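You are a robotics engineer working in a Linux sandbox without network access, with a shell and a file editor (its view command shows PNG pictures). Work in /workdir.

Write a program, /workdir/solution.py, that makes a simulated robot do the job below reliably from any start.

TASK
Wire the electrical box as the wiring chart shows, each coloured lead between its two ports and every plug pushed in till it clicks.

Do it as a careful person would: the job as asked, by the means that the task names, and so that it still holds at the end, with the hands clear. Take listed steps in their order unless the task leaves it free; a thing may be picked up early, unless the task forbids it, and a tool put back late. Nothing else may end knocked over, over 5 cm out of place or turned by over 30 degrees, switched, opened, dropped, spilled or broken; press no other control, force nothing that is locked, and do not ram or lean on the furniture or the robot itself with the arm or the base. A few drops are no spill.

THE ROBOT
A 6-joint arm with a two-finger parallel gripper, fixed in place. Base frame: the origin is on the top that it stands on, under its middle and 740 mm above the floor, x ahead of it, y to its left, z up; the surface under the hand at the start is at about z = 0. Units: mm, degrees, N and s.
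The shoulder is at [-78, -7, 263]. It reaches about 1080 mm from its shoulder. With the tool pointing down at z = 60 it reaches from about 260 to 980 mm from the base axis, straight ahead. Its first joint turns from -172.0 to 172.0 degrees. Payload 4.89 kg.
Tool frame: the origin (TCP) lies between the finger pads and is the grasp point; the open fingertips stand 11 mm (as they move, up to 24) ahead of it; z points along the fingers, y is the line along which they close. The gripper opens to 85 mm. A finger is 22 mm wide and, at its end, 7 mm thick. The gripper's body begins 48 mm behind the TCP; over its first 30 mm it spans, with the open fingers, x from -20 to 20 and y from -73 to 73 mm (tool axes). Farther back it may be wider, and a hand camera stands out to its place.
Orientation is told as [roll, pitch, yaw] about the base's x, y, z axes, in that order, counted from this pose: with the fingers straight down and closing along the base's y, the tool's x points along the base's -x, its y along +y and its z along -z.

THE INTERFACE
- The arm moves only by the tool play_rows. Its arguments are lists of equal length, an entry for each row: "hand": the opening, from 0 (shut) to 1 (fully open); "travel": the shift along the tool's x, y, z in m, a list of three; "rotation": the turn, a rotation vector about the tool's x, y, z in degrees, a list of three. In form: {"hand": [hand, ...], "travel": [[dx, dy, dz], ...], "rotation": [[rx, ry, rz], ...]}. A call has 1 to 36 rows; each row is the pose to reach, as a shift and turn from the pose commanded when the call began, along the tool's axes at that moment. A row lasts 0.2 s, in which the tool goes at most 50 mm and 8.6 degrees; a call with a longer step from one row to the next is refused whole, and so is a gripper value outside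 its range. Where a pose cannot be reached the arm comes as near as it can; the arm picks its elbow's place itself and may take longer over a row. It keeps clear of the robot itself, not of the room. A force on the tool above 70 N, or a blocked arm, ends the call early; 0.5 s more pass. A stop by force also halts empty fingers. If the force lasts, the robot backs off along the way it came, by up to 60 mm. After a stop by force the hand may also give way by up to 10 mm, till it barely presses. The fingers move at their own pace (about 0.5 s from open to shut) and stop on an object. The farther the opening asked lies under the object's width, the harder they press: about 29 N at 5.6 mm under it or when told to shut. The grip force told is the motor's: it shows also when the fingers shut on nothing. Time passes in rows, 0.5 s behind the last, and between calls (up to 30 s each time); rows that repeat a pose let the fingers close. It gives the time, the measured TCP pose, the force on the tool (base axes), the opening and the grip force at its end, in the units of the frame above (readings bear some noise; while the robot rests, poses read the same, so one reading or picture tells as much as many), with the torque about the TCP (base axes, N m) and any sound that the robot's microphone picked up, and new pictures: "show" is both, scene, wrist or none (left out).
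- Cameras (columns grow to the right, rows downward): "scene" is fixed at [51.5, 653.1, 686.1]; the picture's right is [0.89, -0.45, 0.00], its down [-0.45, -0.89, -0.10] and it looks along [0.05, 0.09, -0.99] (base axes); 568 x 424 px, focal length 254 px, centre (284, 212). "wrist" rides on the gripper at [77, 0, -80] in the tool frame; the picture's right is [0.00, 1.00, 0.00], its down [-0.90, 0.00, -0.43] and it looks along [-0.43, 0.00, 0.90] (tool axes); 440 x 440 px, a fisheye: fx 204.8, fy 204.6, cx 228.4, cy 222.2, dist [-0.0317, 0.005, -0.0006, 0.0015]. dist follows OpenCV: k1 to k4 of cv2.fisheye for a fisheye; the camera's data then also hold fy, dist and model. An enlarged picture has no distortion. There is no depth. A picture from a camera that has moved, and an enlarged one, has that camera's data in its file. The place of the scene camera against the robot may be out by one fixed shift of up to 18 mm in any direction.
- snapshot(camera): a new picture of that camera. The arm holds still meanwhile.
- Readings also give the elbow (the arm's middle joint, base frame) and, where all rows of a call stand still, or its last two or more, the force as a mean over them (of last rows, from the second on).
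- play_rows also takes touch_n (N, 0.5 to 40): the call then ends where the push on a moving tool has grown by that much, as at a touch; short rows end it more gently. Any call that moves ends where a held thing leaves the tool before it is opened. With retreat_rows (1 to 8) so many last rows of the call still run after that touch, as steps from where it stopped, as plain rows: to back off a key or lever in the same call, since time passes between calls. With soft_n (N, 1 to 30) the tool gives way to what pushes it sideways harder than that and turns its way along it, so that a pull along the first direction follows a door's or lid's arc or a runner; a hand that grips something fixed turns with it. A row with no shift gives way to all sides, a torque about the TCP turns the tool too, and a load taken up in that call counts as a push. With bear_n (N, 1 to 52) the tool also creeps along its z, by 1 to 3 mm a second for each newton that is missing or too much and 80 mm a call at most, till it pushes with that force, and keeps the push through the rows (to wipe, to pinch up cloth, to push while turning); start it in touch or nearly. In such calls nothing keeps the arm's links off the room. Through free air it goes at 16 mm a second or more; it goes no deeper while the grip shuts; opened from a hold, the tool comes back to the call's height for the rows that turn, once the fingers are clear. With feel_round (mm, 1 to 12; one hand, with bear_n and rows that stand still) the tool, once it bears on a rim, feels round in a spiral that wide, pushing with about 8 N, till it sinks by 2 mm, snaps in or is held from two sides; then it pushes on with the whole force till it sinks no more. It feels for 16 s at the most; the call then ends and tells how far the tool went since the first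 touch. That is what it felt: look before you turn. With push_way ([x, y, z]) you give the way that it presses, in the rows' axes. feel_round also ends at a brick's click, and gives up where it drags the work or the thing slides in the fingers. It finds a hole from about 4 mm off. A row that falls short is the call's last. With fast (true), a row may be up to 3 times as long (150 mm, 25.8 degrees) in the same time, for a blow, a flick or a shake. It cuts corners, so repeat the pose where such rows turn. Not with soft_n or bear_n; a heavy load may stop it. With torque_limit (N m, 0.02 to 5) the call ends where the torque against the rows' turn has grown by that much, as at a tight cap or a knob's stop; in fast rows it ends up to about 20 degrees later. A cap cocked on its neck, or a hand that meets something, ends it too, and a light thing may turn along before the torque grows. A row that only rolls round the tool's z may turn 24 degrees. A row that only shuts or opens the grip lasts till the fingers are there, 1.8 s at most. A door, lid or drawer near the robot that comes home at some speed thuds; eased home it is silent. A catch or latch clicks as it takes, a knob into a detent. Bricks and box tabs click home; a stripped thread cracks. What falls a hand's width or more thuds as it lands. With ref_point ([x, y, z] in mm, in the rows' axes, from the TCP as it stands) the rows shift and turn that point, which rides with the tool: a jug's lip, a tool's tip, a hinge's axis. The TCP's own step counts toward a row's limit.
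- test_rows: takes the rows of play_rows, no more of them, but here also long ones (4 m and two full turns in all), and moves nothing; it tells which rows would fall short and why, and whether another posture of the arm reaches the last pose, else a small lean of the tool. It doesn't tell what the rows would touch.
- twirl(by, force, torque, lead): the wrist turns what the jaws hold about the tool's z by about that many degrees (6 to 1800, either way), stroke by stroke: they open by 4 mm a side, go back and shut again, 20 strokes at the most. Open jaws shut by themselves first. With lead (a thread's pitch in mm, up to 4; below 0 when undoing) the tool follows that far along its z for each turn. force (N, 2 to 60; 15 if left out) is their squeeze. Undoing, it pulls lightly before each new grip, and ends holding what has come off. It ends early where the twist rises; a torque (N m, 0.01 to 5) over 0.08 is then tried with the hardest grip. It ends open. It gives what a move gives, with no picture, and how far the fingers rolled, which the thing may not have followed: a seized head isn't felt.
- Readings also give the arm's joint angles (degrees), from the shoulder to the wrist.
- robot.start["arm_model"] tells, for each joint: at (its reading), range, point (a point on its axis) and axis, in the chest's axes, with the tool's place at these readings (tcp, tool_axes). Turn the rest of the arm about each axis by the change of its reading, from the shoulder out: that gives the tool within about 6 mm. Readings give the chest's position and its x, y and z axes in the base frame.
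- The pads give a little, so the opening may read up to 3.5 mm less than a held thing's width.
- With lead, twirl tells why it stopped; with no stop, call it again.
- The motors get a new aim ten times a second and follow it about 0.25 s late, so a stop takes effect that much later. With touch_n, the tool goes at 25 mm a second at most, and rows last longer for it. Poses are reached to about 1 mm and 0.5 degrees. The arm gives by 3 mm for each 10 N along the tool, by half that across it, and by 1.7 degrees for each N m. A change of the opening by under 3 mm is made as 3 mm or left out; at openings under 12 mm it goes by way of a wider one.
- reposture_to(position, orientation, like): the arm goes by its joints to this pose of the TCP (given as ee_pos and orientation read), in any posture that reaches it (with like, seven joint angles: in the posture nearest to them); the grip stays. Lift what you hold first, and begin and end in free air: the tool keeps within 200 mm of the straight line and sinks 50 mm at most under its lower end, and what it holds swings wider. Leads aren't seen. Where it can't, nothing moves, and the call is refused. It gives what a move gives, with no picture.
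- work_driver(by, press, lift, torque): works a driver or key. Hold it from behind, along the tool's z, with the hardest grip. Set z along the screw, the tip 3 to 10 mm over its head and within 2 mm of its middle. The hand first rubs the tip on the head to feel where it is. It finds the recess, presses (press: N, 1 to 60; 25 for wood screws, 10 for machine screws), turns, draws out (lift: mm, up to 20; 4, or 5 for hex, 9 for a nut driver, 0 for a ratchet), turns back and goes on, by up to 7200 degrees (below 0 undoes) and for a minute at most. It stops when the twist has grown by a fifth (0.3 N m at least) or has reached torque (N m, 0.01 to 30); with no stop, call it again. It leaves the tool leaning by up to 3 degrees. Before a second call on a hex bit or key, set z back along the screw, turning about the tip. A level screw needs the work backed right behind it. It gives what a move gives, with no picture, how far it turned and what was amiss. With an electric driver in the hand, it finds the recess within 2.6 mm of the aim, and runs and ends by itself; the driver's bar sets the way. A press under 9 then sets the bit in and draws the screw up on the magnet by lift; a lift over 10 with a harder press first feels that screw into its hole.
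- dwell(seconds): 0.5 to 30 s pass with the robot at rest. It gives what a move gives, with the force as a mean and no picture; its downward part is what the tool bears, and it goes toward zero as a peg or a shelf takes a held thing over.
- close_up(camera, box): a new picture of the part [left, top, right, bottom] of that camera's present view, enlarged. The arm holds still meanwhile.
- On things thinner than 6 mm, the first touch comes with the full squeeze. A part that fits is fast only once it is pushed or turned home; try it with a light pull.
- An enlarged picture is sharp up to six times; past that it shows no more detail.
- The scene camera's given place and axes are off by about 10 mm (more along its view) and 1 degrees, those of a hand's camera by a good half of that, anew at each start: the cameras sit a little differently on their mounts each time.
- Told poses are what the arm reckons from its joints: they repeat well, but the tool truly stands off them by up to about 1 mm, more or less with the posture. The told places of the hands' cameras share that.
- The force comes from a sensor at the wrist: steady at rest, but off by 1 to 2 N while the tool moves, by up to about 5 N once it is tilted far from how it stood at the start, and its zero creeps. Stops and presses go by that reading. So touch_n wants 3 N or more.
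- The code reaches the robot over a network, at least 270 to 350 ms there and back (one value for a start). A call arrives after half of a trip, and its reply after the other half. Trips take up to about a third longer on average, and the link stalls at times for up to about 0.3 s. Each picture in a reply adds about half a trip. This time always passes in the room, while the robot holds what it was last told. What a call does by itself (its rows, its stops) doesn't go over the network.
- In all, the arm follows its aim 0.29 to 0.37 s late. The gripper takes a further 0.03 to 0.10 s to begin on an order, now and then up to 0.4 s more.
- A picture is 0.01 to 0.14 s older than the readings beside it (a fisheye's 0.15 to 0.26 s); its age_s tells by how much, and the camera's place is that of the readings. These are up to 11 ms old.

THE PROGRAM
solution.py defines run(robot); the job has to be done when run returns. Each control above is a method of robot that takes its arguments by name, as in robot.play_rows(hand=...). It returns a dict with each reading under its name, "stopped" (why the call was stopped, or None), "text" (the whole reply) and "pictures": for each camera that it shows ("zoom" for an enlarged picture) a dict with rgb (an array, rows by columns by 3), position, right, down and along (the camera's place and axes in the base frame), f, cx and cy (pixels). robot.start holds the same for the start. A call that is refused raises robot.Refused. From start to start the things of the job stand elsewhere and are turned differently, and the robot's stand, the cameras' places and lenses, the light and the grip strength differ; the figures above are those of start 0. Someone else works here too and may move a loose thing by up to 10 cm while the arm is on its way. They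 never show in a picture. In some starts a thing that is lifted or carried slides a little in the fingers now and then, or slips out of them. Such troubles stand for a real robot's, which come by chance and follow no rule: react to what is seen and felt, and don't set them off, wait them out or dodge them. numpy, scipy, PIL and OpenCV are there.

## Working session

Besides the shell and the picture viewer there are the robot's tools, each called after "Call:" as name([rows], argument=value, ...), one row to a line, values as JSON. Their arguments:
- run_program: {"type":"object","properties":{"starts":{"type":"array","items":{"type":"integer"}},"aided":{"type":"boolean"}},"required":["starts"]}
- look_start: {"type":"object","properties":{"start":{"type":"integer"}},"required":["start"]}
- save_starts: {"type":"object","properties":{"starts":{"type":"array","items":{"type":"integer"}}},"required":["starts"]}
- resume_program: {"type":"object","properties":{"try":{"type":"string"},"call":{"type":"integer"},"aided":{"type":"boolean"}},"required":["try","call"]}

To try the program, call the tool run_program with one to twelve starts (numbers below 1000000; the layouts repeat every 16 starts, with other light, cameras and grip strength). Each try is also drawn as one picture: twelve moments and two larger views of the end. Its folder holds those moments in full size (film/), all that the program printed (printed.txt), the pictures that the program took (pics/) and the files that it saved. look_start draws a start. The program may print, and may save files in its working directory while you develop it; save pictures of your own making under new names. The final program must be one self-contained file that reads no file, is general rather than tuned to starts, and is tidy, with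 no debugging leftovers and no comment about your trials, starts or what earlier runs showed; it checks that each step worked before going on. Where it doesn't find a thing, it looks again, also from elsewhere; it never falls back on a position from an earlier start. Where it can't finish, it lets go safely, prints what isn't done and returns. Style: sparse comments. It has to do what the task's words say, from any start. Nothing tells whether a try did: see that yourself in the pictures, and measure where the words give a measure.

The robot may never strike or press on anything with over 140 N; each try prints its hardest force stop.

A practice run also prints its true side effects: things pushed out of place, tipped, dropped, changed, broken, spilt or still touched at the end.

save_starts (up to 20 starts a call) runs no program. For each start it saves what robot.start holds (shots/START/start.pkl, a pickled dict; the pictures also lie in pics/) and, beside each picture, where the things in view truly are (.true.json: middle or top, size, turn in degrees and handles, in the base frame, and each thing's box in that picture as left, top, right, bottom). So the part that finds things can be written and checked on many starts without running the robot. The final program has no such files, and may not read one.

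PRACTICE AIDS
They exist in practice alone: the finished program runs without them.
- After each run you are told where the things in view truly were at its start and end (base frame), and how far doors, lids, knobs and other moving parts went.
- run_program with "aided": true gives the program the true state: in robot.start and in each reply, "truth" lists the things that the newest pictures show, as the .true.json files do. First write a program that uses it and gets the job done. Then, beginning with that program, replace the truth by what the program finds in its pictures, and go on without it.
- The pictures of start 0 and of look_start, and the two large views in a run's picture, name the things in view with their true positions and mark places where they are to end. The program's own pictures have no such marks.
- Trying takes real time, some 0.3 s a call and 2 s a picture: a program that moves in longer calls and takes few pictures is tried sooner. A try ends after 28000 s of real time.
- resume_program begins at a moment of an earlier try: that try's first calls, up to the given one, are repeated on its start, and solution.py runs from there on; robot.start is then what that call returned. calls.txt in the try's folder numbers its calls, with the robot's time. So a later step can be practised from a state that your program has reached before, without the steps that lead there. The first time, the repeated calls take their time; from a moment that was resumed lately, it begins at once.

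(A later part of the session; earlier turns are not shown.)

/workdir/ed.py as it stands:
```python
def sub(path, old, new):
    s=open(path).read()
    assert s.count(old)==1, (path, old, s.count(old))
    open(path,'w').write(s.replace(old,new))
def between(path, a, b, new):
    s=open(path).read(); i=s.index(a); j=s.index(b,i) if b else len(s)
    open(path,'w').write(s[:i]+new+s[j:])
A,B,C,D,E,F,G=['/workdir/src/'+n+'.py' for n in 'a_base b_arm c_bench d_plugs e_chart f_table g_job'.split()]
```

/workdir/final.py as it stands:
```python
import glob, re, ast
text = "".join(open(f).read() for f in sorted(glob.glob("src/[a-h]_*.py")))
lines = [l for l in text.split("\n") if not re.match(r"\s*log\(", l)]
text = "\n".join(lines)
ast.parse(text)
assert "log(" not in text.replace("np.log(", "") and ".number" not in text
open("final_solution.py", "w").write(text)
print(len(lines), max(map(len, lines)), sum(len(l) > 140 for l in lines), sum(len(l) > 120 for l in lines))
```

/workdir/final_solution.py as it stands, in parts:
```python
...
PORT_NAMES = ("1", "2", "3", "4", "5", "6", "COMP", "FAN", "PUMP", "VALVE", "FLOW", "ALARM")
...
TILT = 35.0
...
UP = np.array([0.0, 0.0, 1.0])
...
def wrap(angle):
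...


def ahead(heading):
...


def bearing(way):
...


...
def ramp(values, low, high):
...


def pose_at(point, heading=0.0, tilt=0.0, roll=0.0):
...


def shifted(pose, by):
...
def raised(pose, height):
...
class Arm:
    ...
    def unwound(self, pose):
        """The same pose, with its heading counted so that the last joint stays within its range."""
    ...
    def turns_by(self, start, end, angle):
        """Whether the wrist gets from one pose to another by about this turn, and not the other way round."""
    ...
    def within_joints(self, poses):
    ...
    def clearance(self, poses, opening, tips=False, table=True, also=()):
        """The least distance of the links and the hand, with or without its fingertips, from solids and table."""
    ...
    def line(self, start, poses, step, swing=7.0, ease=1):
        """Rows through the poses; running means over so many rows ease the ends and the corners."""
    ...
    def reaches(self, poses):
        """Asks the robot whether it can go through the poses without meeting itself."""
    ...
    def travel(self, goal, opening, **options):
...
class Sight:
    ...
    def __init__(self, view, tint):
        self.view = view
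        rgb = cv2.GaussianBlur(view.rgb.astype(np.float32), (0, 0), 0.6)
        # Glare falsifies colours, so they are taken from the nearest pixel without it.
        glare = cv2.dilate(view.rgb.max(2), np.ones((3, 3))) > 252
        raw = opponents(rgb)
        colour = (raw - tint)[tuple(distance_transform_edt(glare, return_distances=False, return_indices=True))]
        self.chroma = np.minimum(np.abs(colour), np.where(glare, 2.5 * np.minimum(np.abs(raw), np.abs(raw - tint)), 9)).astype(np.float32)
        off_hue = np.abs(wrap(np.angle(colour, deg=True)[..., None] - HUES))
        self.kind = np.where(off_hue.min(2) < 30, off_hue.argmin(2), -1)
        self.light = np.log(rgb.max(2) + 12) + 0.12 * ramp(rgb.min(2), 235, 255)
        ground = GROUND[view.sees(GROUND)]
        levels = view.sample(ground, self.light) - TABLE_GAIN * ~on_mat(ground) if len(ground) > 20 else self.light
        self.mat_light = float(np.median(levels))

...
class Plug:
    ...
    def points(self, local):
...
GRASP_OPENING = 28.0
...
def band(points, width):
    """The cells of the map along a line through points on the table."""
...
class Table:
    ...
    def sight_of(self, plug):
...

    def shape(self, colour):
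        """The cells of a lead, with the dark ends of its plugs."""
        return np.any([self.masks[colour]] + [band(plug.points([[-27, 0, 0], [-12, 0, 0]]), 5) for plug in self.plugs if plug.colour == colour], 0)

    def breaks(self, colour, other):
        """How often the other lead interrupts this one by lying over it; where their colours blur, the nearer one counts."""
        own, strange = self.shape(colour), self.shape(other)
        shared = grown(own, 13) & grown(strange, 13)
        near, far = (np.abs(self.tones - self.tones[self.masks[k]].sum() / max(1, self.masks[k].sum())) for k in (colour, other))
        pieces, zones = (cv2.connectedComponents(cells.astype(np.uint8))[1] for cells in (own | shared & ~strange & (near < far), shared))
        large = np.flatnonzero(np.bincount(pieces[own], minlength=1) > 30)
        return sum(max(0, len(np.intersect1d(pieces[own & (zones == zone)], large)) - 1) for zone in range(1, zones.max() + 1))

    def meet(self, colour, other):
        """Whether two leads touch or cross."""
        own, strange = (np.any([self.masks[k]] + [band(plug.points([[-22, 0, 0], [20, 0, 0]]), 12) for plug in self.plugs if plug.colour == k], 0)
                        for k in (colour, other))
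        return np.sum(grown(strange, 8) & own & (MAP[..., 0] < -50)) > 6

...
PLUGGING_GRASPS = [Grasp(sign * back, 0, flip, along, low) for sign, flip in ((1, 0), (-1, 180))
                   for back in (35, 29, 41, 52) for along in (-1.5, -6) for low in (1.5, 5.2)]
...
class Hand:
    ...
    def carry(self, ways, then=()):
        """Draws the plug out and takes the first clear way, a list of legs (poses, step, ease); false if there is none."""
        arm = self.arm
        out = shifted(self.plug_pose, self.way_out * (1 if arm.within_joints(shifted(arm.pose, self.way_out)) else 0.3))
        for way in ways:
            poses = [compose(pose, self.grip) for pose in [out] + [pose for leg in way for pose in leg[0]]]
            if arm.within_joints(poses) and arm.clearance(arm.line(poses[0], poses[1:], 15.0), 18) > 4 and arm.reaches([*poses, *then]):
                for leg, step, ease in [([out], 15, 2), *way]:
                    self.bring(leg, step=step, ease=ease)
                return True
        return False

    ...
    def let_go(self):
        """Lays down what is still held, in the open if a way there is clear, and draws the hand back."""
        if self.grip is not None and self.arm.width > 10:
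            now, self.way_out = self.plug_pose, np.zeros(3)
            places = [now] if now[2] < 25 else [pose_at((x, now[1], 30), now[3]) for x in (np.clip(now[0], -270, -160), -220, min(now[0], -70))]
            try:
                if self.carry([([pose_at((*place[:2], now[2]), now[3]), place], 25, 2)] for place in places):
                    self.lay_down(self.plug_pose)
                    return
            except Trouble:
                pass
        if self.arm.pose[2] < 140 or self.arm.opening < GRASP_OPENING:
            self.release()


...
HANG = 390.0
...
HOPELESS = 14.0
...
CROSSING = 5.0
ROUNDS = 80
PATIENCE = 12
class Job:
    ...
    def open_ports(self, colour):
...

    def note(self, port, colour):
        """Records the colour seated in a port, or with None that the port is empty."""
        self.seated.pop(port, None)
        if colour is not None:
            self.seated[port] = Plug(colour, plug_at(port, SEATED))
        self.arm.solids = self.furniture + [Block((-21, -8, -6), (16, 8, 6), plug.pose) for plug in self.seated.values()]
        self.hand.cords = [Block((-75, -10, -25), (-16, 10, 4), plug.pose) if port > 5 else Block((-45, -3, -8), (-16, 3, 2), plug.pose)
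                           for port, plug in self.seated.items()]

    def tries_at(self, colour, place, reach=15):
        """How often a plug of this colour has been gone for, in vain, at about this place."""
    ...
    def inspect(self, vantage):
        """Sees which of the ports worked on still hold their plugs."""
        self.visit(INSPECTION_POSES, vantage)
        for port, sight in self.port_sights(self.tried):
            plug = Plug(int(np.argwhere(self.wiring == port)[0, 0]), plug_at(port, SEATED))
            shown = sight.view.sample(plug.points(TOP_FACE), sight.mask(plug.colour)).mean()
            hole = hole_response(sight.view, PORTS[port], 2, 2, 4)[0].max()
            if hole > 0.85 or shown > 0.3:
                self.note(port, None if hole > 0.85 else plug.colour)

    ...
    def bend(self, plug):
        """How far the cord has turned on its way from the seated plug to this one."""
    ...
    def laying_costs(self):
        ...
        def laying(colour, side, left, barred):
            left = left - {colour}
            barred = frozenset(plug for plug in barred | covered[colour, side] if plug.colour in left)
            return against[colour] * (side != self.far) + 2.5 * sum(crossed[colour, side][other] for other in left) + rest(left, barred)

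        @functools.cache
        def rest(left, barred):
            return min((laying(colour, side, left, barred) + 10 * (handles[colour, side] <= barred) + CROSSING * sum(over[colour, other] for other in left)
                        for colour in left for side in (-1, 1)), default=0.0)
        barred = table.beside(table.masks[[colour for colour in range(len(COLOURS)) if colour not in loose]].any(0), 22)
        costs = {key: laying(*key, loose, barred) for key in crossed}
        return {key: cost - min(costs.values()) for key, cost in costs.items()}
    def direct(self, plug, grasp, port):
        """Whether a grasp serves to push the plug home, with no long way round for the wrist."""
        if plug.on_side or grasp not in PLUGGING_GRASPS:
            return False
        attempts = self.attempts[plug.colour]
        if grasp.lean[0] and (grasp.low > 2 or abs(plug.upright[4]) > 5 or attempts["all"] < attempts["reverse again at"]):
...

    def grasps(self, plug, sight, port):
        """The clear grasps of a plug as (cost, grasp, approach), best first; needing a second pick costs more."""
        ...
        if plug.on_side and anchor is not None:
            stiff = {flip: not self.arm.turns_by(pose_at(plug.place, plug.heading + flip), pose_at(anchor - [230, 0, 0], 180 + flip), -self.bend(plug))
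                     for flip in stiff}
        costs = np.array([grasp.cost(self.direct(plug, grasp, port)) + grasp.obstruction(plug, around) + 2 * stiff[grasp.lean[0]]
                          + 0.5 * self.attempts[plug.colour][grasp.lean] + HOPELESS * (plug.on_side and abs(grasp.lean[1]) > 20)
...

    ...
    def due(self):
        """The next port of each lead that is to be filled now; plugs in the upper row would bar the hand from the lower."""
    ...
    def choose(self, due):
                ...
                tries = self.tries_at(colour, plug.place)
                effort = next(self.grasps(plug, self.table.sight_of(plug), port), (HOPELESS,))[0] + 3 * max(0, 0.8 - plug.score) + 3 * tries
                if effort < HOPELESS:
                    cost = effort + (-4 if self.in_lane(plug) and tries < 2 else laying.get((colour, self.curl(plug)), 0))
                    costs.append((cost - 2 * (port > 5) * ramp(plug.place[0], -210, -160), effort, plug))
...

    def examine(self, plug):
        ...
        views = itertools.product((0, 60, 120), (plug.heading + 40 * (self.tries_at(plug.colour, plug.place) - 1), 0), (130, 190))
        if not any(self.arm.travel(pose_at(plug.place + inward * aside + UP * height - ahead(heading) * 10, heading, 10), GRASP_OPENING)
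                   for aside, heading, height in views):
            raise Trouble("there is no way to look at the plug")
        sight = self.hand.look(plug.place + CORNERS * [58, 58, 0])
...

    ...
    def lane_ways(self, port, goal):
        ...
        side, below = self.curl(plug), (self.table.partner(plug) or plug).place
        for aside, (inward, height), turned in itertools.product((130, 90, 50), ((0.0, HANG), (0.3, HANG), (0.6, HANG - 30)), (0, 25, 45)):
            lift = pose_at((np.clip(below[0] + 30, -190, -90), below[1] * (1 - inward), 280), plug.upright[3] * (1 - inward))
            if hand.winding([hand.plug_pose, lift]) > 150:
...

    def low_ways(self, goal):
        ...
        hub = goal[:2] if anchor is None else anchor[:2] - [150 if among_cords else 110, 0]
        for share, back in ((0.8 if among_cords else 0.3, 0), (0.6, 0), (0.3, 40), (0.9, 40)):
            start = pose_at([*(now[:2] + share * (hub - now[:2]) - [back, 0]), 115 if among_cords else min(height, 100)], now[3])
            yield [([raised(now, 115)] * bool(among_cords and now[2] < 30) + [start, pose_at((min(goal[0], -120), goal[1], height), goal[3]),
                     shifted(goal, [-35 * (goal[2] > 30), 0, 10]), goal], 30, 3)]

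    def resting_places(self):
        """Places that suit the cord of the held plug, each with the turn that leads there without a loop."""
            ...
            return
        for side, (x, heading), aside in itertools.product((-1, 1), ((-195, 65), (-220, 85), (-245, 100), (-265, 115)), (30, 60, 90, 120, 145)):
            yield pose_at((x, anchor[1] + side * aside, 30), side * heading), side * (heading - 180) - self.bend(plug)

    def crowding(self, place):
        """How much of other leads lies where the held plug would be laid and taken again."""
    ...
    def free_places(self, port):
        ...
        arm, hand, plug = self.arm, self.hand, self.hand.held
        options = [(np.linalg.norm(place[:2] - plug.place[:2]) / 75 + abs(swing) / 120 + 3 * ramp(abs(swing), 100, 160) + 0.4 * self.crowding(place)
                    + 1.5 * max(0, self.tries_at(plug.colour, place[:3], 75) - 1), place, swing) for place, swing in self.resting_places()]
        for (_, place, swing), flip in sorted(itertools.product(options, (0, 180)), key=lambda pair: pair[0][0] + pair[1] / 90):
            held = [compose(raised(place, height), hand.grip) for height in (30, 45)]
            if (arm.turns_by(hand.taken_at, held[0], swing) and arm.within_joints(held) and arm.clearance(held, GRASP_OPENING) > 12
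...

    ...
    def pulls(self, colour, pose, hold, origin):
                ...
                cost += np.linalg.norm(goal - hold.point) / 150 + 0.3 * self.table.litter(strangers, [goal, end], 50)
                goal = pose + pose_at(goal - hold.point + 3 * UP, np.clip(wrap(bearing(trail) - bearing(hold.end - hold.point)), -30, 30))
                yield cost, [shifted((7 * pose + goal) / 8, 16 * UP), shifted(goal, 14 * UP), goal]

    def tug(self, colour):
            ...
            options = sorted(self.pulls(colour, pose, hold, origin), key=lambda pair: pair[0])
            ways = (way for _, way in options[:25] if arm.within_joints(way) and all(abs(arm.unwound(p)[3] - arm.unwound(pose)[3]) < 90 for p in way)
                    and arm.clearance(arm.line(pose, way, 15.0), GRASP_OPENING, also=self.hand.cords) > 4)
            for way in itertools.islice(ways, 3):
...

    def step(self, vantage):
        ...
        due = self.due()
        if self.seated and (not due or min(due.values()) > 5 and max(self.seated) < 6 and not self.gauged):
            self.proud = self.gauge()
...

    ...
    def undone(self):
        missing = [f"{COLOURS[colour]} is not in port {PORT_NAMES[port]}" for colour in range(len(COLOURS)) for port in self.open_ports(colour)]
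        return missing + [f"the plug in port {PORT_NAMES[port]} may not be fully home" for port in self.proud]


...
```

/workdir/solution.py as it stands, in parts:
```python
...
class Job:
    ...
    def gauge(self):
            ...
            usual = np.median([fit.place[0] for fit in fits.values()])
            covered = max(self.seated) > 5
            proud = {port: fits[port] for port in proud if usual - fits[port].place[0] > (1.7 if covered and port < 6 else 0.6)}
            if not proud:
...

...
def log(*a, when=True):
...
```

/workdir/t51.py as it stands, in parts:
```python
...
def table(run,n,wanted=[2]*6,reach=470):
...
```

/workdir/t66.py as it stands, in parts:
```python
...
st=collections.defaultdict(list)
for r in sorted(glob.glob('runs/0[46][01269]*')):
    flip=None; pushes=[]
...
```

View /workdir/v/t.png

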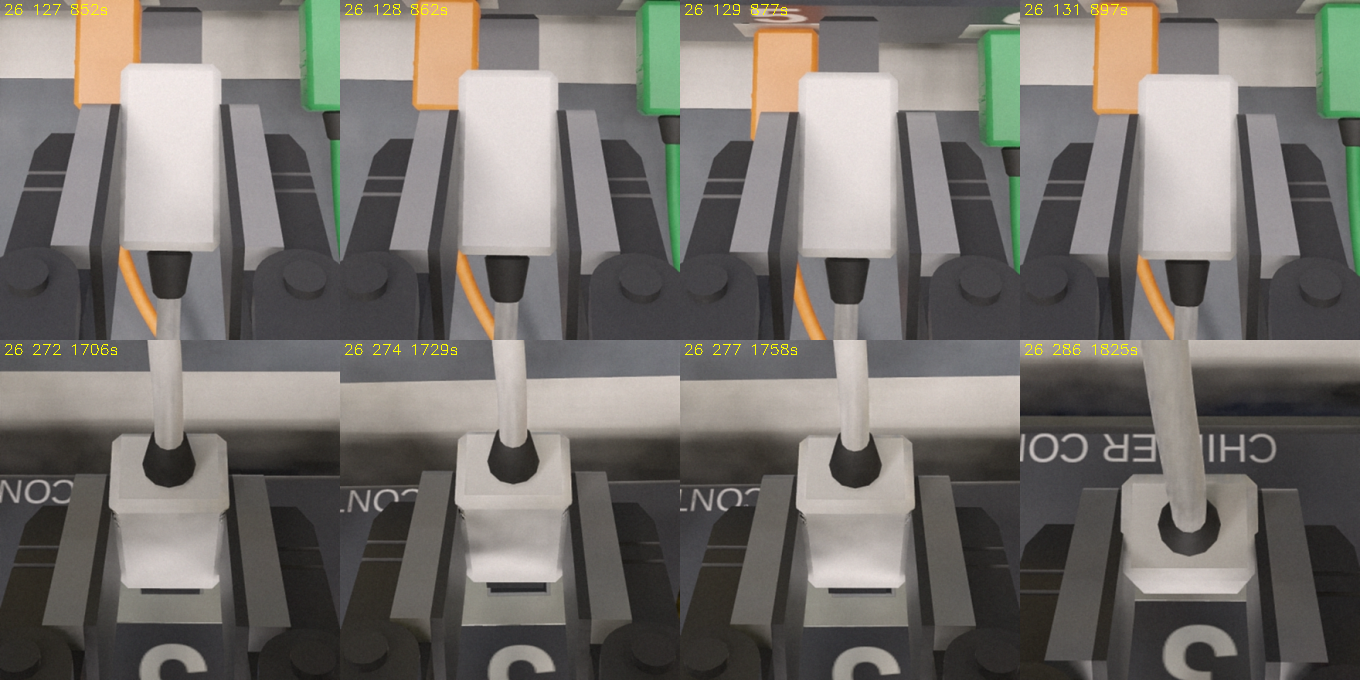

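```bash
cd /workdir; sed -i "s|glob.glob('runs/0\[46\]\[01269\]\*')|glob.glob('runs/049*')+glob.glob('runs/06[0126]*')|" t66.py; python3 t66.py; for r in 062_start189 061_start184; do grep -B22 "NOTIN" runs/$r/log.txt | grep "grasp\|width\|held\|push\|press\|NOTIN" | cut -c1-130; done
```

```text
0 698 [((1, 'SEATED'), 672), ((2, 'SEATED'), 13), ((0, 'NOTIN'), 4), ((7, 'NOTIN'), 3), ((2, 'NOTIN'), 2), ((6, 'SEATED'), 1), ((1, 'NOTIN'), 1), ((5, 'SEATED'), 1), ((7, 'SEATED'), 1)]
[(2, 'NOTIN', 'orange', '049_start138', '1130s', []), (6, 'SEATED', 'yellow', '049_start140', '179s', ['0']), (1, 'NOTIN', 'blue', '060_start170', '387s', []), (2, 'NOTIN', 'yellow', '060_start172', '135s', []), (5, 'SEATED', 'yellow', '061_start178', '1274s', ['8']), (7, 'NOTIN', 'orange', '061_start184', '612s', []), (7, 'NOTIN', 'green', '062_start189', '831s', []), (7, 'SEATED', 'red', '062_start190', '832s', ['6']), (7, 'NOTIN', 'white', '066_start226', '1780s', [])]
180 37 [((1, 'SEATED'), 33), ((4, 'SEATED'), 1), ((3, 'SEATED'), 1), ((2, 'SEATED'), 1), ((5, 'NOTIN'), 1)]
[(4, 'SEATED', 'white', '049_start150', '683s', ['10']), (3, 'SEATED', 'green', '062_start191', '569s', ['5']), (5, 'NOTIN', 'white', '066_start226', '911s', [])]
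756s push -22.7 [-6.6 -1.99 -0.20] 
759s held 112 [-0.19 -0.04 -0.14 0.14 -0.04 0.04] (0.30 0.30 0.30) 18.1
768s push -21.9 [-7.7 -2.3 -0.70] 
769s press -15.6 [-18.2 -3.5 0.56]  [-0.64 -4.3 -0.03 -0.64 -0.32]
774s held 113 [-0.21 -0.01 0.11 -0.25 0.52 0.14] (0.30 0.31 0.30) 18.1
782s push -22.1 [-7.8 -1.79 0.40] 
784s press -16.8 [-18.2 -3.2 1.64]  [-0.64 -1.52 -0.12 -0.42 -0.33]
789s held 114 [0.04 0.25 -0.04 -0.21 2.8 -0.23] (0.29 0.23 0.29) 18.1
796s push -22.0 [-7.1 -1.59 0.30] 
798s press -15.7 [-17.9 -3.5 1.81]  [-0.23 -3.0 0.05 -1.26 -0.26]
803s held 115 [0.26 0.12 0.09 0.48 4.8 -0.35] (0.31 0.30 0.30) 18.1
805s held 116 [-0.03 -0.02 -0.15 -0.44 -0.40 -0.01] (0.33 0.33 0.33) 18.1
811s push -20.6 [-7.0 -1.89 -0.40] 
813s press -14.9 [-18.4 -3.1 1.34]  [-1.44 -2.2 0.02 -0.77 -0.16]
818s held 117 [1.59 -0.03 -1.03 0.48 4.7 0.41] (0.33 0.32 0.32) 18.1
826s push -16.7 [-12.1 -3.3 0.10] 
828s press -11.9 [-20.2 -3.7 1.66]  [-0.38 1.01 -0.08 -0.60 0.07]
831s NOTIN
518s grasp <orange [-279.5 12.7 7.4 120.5 0.60 0.06] 0.48> 0.07 (0 35 0) -1.50 1.50 [0.00 0.00 45.0]
524s width 18.2 [0.02 -0.48 0.29 0.26 -0.10 -0.25] [-0.03 -0.26 -0.47]
534s held 73 [-0.54 -0.79 0.98 -2.1 3.7 0.18] (0.42 0.40 0.40) 18.2
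536s held 74 [0.85 0.04 -0.96 -0.43 -3.2 -0.16] (0.43 0.43 0.43) 18.2
538s held 75 [-0.49 0.07 0.14 -0.03 -0.10 -0.15] (0.39 0.39 0.39) 18.2
543s push -26.4 [-2.9 0.40 3.0] 
547s held 76 [-0.20 -0.30 0.02 -0.20 0.32 -0.11] (0.39 0.38 0.39) 18.2
553s push -23.8 [2.3 -1.90 0.20] 
556s held 77 [0.16 -0.14 -0.07 0.13 -0.12 -0.08] (0.39 0.40 0.39) 18.2
565s push -27.0 [-2.2 0.00 0.80] 
568s held 78 [0.46 0.23 1.03 -0.43 -0.07 -0.09] (0.39 0.39 0.39) 18.2
576s push -26.8 [-2.5 0.20 0.80] 
579s held 79 [-0.85 -0.23 -0.92 0.00 0.01 -0.13] (0.39 0.38 0.39) 18.2
588s push -26.2 [-1.60 -1.40 0.70] 
591s held 80 [0.44 0.08 0.03 -0.19 0.60 0.06] (0.38 0.37 0.38) 18.2
599s push -27.0 [-2.5 0.80 0.30] 
602s held 81 [0.30 -0.15 -0.10 0.11 -0.02 -0.21] (0.39 0.37 0.39) 18.2
610s push -27.0 [-2.3 0.60 0.90] 
612s NOTIN
```

```bash
cd /workdir; cat > e1.py <<'EOF'
from ed import *
sub(G, "ROUNDS = 80", "ROUNDS = 120")
sub(G, '''        if plug.on_side or grasp not in PLUGGING_GRASPS:
            return False
''', '''        if plug.on_side or grasp not in PLUGGING_GRASPS or self.covered(port) and abs(grasp.lean[1]) < TILT:
            return False
''')
sub(G, '''    def note(self, port, colour):''', '''    def covered(self, port):
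        """Whether the cords of upper plugs hang before this port."""
        return port < 6 <= max(self.seated, default=0)

    def note(self, port, colour):''')
sub(G, '''            covered = max(self.seated) > 5
''', '')
sub(G, "(1.7 if covered and port < 6 else 0.6)", "(1.7 if self.covered(port) else 0.6)")
sub(G, "if self.seated and (not due or min(due.values()) > 5 and max(self.seated) < 6 and not self.gauged):",
       "if self.seated and (not due or min(due.values()) > 5 and not self.covered(0) and not self.gauged):")

# long lines
sub(D, '''        self.chroma = np.minimum(np.abs(colour), np.where(glare, 2.5 * np.minimum(np.abs(raw), np.abs(raw - tint)), 9)).astype(np.float32)
''', '''        ceiling = np.where(glare, 2.5 * np.minimum(np.abs(raw), np.abs(raw - tint)), 9)
        self.chroma = np.minimum(np.abs(colour), ceiling).astype(np.float32)
''')
between(F, "    def shape(self, colour):", "    def breaks(", '''    def shape(self, colour, rear=-27, front=-12, width=5):
        """The cells of a lead, with a stretch along each of its plugs: by default the dark end where the cord leaves it."""
        ends = [band(plug.points([[rear, 0, 0], [front, 0, 0]]), width) for plug in self.plugs if plug.colour == colour]
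        return np.any([self.masks[colour], *ends], 0)

''')
sub(F, '''        own, strange = (np.any([self.masks[k]] + [band(plug.points([[-22, 0, 0], [20, 0, 0]]), 12) for plug in self.plugs if plug.colour == k], 0)
                        for k in (colour, other))
''', '''        own, strange = (self.shape(k, -22, 20, 12) for k in (colour, other))
''')
sub(F, '''        pieces, zones = (cv2.connectedComponents(cells.astype(np.uint8))[1] for cells in (own | shared & ~strange & (near < far), shared))
''', '''        joined = own | shared & ~strange & (near < far)
        pieces, zones = (cv2.connectedComponents(cells.astype(np.uint8))[1] for cells in (joined, shared))
''')
sub(G, '''            if arm.within_joints(poses) and arm.clearance(arm.line(poses[0], poses[1:], 15.0), 18) > 4 and arm.reaches([*poses, *then]):
''', '''            if (arm.within_joints(poses) and arm.clearance(arm.line(poses[0], poses[1:], 15.0), 18) > 4
                    and arm.reaches([*poses, *then])):
''')
sub(G, '''            places = [now] if now[2] < 25 else [pose_at((x, now[1], 30), now[3]) for x in (np.clip(now[0], -270, -160), -220, min(now[0], -70))]
''', '''            depths = (np.clip(now[0], -270, -160), -220, min(now[0], -70))
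            places = [now] if now[2] < 25 else [pose_at((x, now[1], 30), now[3]) for x in depths]
''')
sub(G, '''            return against[colour] * (side != self.far) + 2.5 * sum(crossed[colour, side][other] for other in left) + rest(left, barred)
''', '''            crossings = sum(crossed[colour, side][other] for other in left)
            return against[colour] * (side != self.far) + 2.5 * crossings + rest(left, barred)
''')
sub(G, '''            return min((laying(colour, side, left, barred) + 10 * (handles[colour, side] <= barred) + CROSSING * sum(over[colour, other] for other in left)
                        for colour in left for side in (-1, 1)), default=0.0)
''', '''            return min((laying(colour, side, left, barred) + 10 * (handles[colour, side] <= barred)
                        + CROSSING * sum(over[colour, other] for other in left)
                        for colour in left for side in (-1, 1)), default=0.0)
''')
sub(G, '''            stiff = {flip: not self.arm.turns_by(pose_at(plug.place, plug.heading + flip), pose_at(anchor - [230, 0, 0], 180 + flip), -self.bend(plug))
                     for flip in stiff}
''', '''            for flip in stiff:
                here, straight = pose_at(plug.place, plug.heading + flip), pose_at(anchor - [230, 0, 0], 180 + flip)
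                stiff[flip] = not self.arm.turns_by(here, straight, -self.bend(plug))
''')
sub(G, '''                effort = next(self.grasps(plug, self.table.sight_of(plug), port), (HOPELESS,))[0] + 3 * max(0, 0.8 - plug.score) + 3 * tries
''', '''                effort = next(self.grasps(plug, self.table.sight_of(plug), port), (HOPELESS,))[0]
                effort += 3 * max(0, 0.8 - plug.score) + 3 * tries
''')
sub(G, '''        if not any(self.arm.travel(pose_at(plug.place + inward * aside + UP * height - ahead(heading) * 10, heading, 10), GRASP_OPENING)
                   for aside, heading, height in views):
''', '''        poses = (pose_at(plug.place + inward * aside + UP * height - ahead(heading) * 10, heading, 10)
                 for aside, heading, height in views)
        if not any(self.arm.travel(pose, GRASP_OPENING) for pose in poses):
''')
sub(G, '''        for aside, (inward, height), turned in itertools.product((130, 90, 50), ((0.0, HANG), (0.3, HANG), (0.6, HANG - 30)), (0, 25, 45)):
''', '''        hangs = ((0.0, HANG), (0.3, HANG), (0.6, HANG - 30))
        for aside, (inward, height), turned in itertools.product((130, 90, 50), hangs, (0, 25, 45)):
''')
sub(G, '''            yield [([raised(now, 115)] * bool(among_cords and now[2] < 30) + [start, pose_at((min(goal[0], -120), goal[1], height), goal[3]),
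                     shifted(goal, [-35 * (goal[2] > 30), 0, 10]), goal], 30, 3)]
''', '''            yield [(lift + [start] + arrival, 30, 3)]
''')
sub(G, '''        for share, back in ((0.8 if among_cords else 0.3, 0),''', '''        lift = [raised(now, 115)] if among_cords and now[2] < 30 else []
        arrival = [pose_at((min(goal[0], -120), goal[1], height), goal[3]), shifted(goal, [-35 * (goal[2] > 30), 0, 10]), goal]
        for share, back in ((0.8 if among_cords else 0.3, 0),''')
sub(G, '''        for side, (x, heading), aside in itertools.product((-1, 1), ((-195, 65), (-220, 85), (-245, 100), (-265, 115)), (30, 60, 90, 120, 145)):
''', '''        bends = ((-195, 65), (-220, 85), (-245, 100), (-265, 115))
        for side, (x, heading), aside in itertools.product((-1, 1), bends, (30, 60, 90, 120, 145)):
''')
sub(G, '''        options = [(np.linalg.norm(place[:2] - plug.place[:2]) / 75 + abs(swing) / 120 + 3 * ramp(abs(swing), 100, 160) + 0.4 * self.crowding(place)
                    + 1.5 * max(0, self.tries_at(plug.colour, place[:3], 75) - 1), place, swing) for place, swing in self.resting_places()]
''', '''        options = [(np.linalg.norm(place[:2] - plug.place[:2]) / 75 + abs(swing) / 120 + 3 * ramp(abs(swing), 100, 160)
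                    + 0.4 * self.crowding(place) + 1.5 * max(0, self.tries_at(plug.colour, place[:3], 75) - 1), place, swing)
                   for place, swing in self.resting_places()]
''')
sub(G, '''                goal = pose + pose_at(goal - hold.point + 3 * UP, np.clip(wrap(bearing(trail) - bearing(hold.end - hold.point)), -30, 30))
''', '''                swing = np.clip(wrap(bearing(trail) - bearing(hold.end - hold.point)), -30, 30)
                goal = pose + pose_at(goal - hold.point + 3 * UP, swing)
''')
sub(G, '''            ways = (way for _, way in options[:25] if arm.within_joints(way) and all(abs(arm.unwound(p)[3] - arm.unwound(pose)[3]) < 90 for p in way)
''', '''            ways = (way for _, way in options[:25] if arm.within_joints(way) and all(arm.turns_by(pose, p, 0) for p in way)
''')
sub(G, '''        missing = [f"{COLOURS[colour]} is not in port {PORT_NAMES[port]}" for colour in range(len(COLOURS)) for port in self.open_ports(colour)]
''', '''        missing = [f"{name} is not in port {PORT_NAMES[port]}" for colour, name in enumerate(COLOURS) for port in self.open_ports(colour)]
''')
sub(G, '''        missing = [f"{name} is not in port {PORT_NAMES[port]}" for colour, name in enumerate(COLOURS) for port in self.open_ports(colour)]
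''', '''        missing = [f"{name} is not in port {PORT_NAMES[port]}"
                   for colour, name in enumerate(COLOURS) for port in self.open_ports(colour)]
''')
EOF
python3 e1.py; python3 final.py; python3 unused.py; cp final_solution.py solution.py; tail -75 solution.py
```

```text
1743 135 0 67
unused def run
        holds = self.table.cord_holds(colour, origin)
        holds = holds[2 * self.attempts[colour]["tug"]::2][:12] + holds[:4] + holds[-4:]
        self.attempts[colour]["tug"] += 1
        for tilt, hold, flip in itertools.product((0, 25, -25), holds, (0, 180)):
            pose = Grasp(tilt, 0, flip, 0, 1).pose(Plug(colour, pose_at([*hold.point[:2], BODY[2]], hold.heading)))
            offset = self.hand.approach(pose)
            if offset is None:
                continue
            options = sorted(self.pulls(colour, pose, hold, origin), key=lambda pair: pair[0])
            ways = (way for _, way in options[:25] if arm.within_joints(way) and all(arm.turns_by(pose, p, 0) for p in way)
                    and arm.clearance(arm.line(pose, way, 15.0), GRASP_OPENING, also=self.hand.cords) > 4)
            for way in itertools.islice(ways, 3):
                if arm.travel(shifted(pose, offset), GRASP_OPENING, then=[pose, *way]):
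                    self.hand.take_cord(colour, pose)
                    arm.follow(way, ease=4, rest=1, **(dict(step=12) if self.anchor(colour) is None else dict(step=3, touch_n=4)))
                    self.hand.release()
                    self.on_top(colour)
                    return
        raise Trouble("no part of the cord can be taken")

    def step(self, vantage):
        """Does the next thing that the pictures call for; returns the vantage to look from next, or None at the end."""
        if self.tried:
            self.inspect(vantage)
        due = self.due()
        self.spare_cords(1.0 if min((self.attempts[colour]["all"] for colour in due), default=0) < 5 else 0.35)
        if self.seated and (not due or min(due.values()) > 5 and not self.covered(0) and not self.gauged):
            self.proud = self.gauge()
            port = next((port for port in self.proud if self.presses[port] < 2), None)
            if port is not None:
                self.presses[port] += 1
                self.hand.press_again(self.proud[port], port)
                return 0
            self.gauged = True
        if not due:
            return None
        self.survey(vantage)
        colour, plug = self.choose(due)
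        if plug is None and vantage == 0:
            return 1 + self.attempts[colour]["tug"] % 2
        self.attempts[colour]["all"] += 1
        if plug is None:
            self.tug(colour)
        else:
            self.misses.append((colour, plug.place))
            self.transfer(plug, due[colour])
        return 0

    def work(self):
        vantage = 0
        for _ in range(ROUNDS):
            try:
                vantage = self.step(vantage)
            except (Trouble, self.arm.robot.Refused) as trouble:
                self.hand.let_go()
                vantage = 0
            if vantage is None:
                break
        self.visit(SURVEY_POSES, 0)

    def undone(self):
        missing = [f"{name} is not in port {PORT_NAMES[port]}"
                   for colour, name in enumerate(COLOURS) for port in self.open_ports(colour)]
        return missing + [f"the plug in port {PORT_NAMES[port]} may not be fully home" for port in self.proud]


def run(robot):
    job = None
    try:
        job = Job(Arm(robot))
        job.work()
    except (Trouble, robot.Refused) as trouble:
        print("Stopped:", trouble)
    undone = ["no lead is plugged in"] if job is None else job.undone()
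    print("Not done: " + "; ".join(undone) if undone else "All six leads are plugged in as the chart shows.")
```

```bash
cd /workdir; cat > e1.py <<'EOF'
from ed import *
sub(G, '''            except (Trouble, self.arm.robot.Refused) as trouble:
                log("TROUBLE", trouble)
''', '''            except (Trouble, ValueError, self.arm.robot.Refused) as trouble:
                log("TROUBLE", trouble)
                print("Looking again:", trouble)
''')
sub(G, '''            except Trouble:
                pass
''', '''            except (Trouble, self.arm.robot.Refused) as trouble:
                print("Letting go where it is:", trouble)
''')
sub(G, '''            if hole > 0.85 or shown > 0.3:
''', '''            if hole > 0.85 and port in self.seated:
                print(f"The plug has come out of port {PORT_NAMES[port]}.")
            if hole > 0.85 or shown > 0.3:
''')
EOF
python3 e1.py; python3 final.py; python3 unused.py; cp final_solution.py solution.py; cp -r src src_067; grep -n -i "open(\|pickle\|debug\|trial\|start [0-9]\|truth\|print(" solution.py; python3 -c "import solution" && md5sum solution.py
```

```text
1746 135 0 67
unused def run
1247:                print("Letting go where it is:", trouble)
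1334:                print(f"The plug has come out of port {PORT_NAMES[port]}.")
1724:                print("Looking again:", trouble)
1743:        print("Stopped:", trouble)
1745:    print("Not done: " + "; ".join(undone) if undone else "All six leads are plugged in as the chart shows.")
0094780b6699d46213db8d45c91ec50f  solution.py
```

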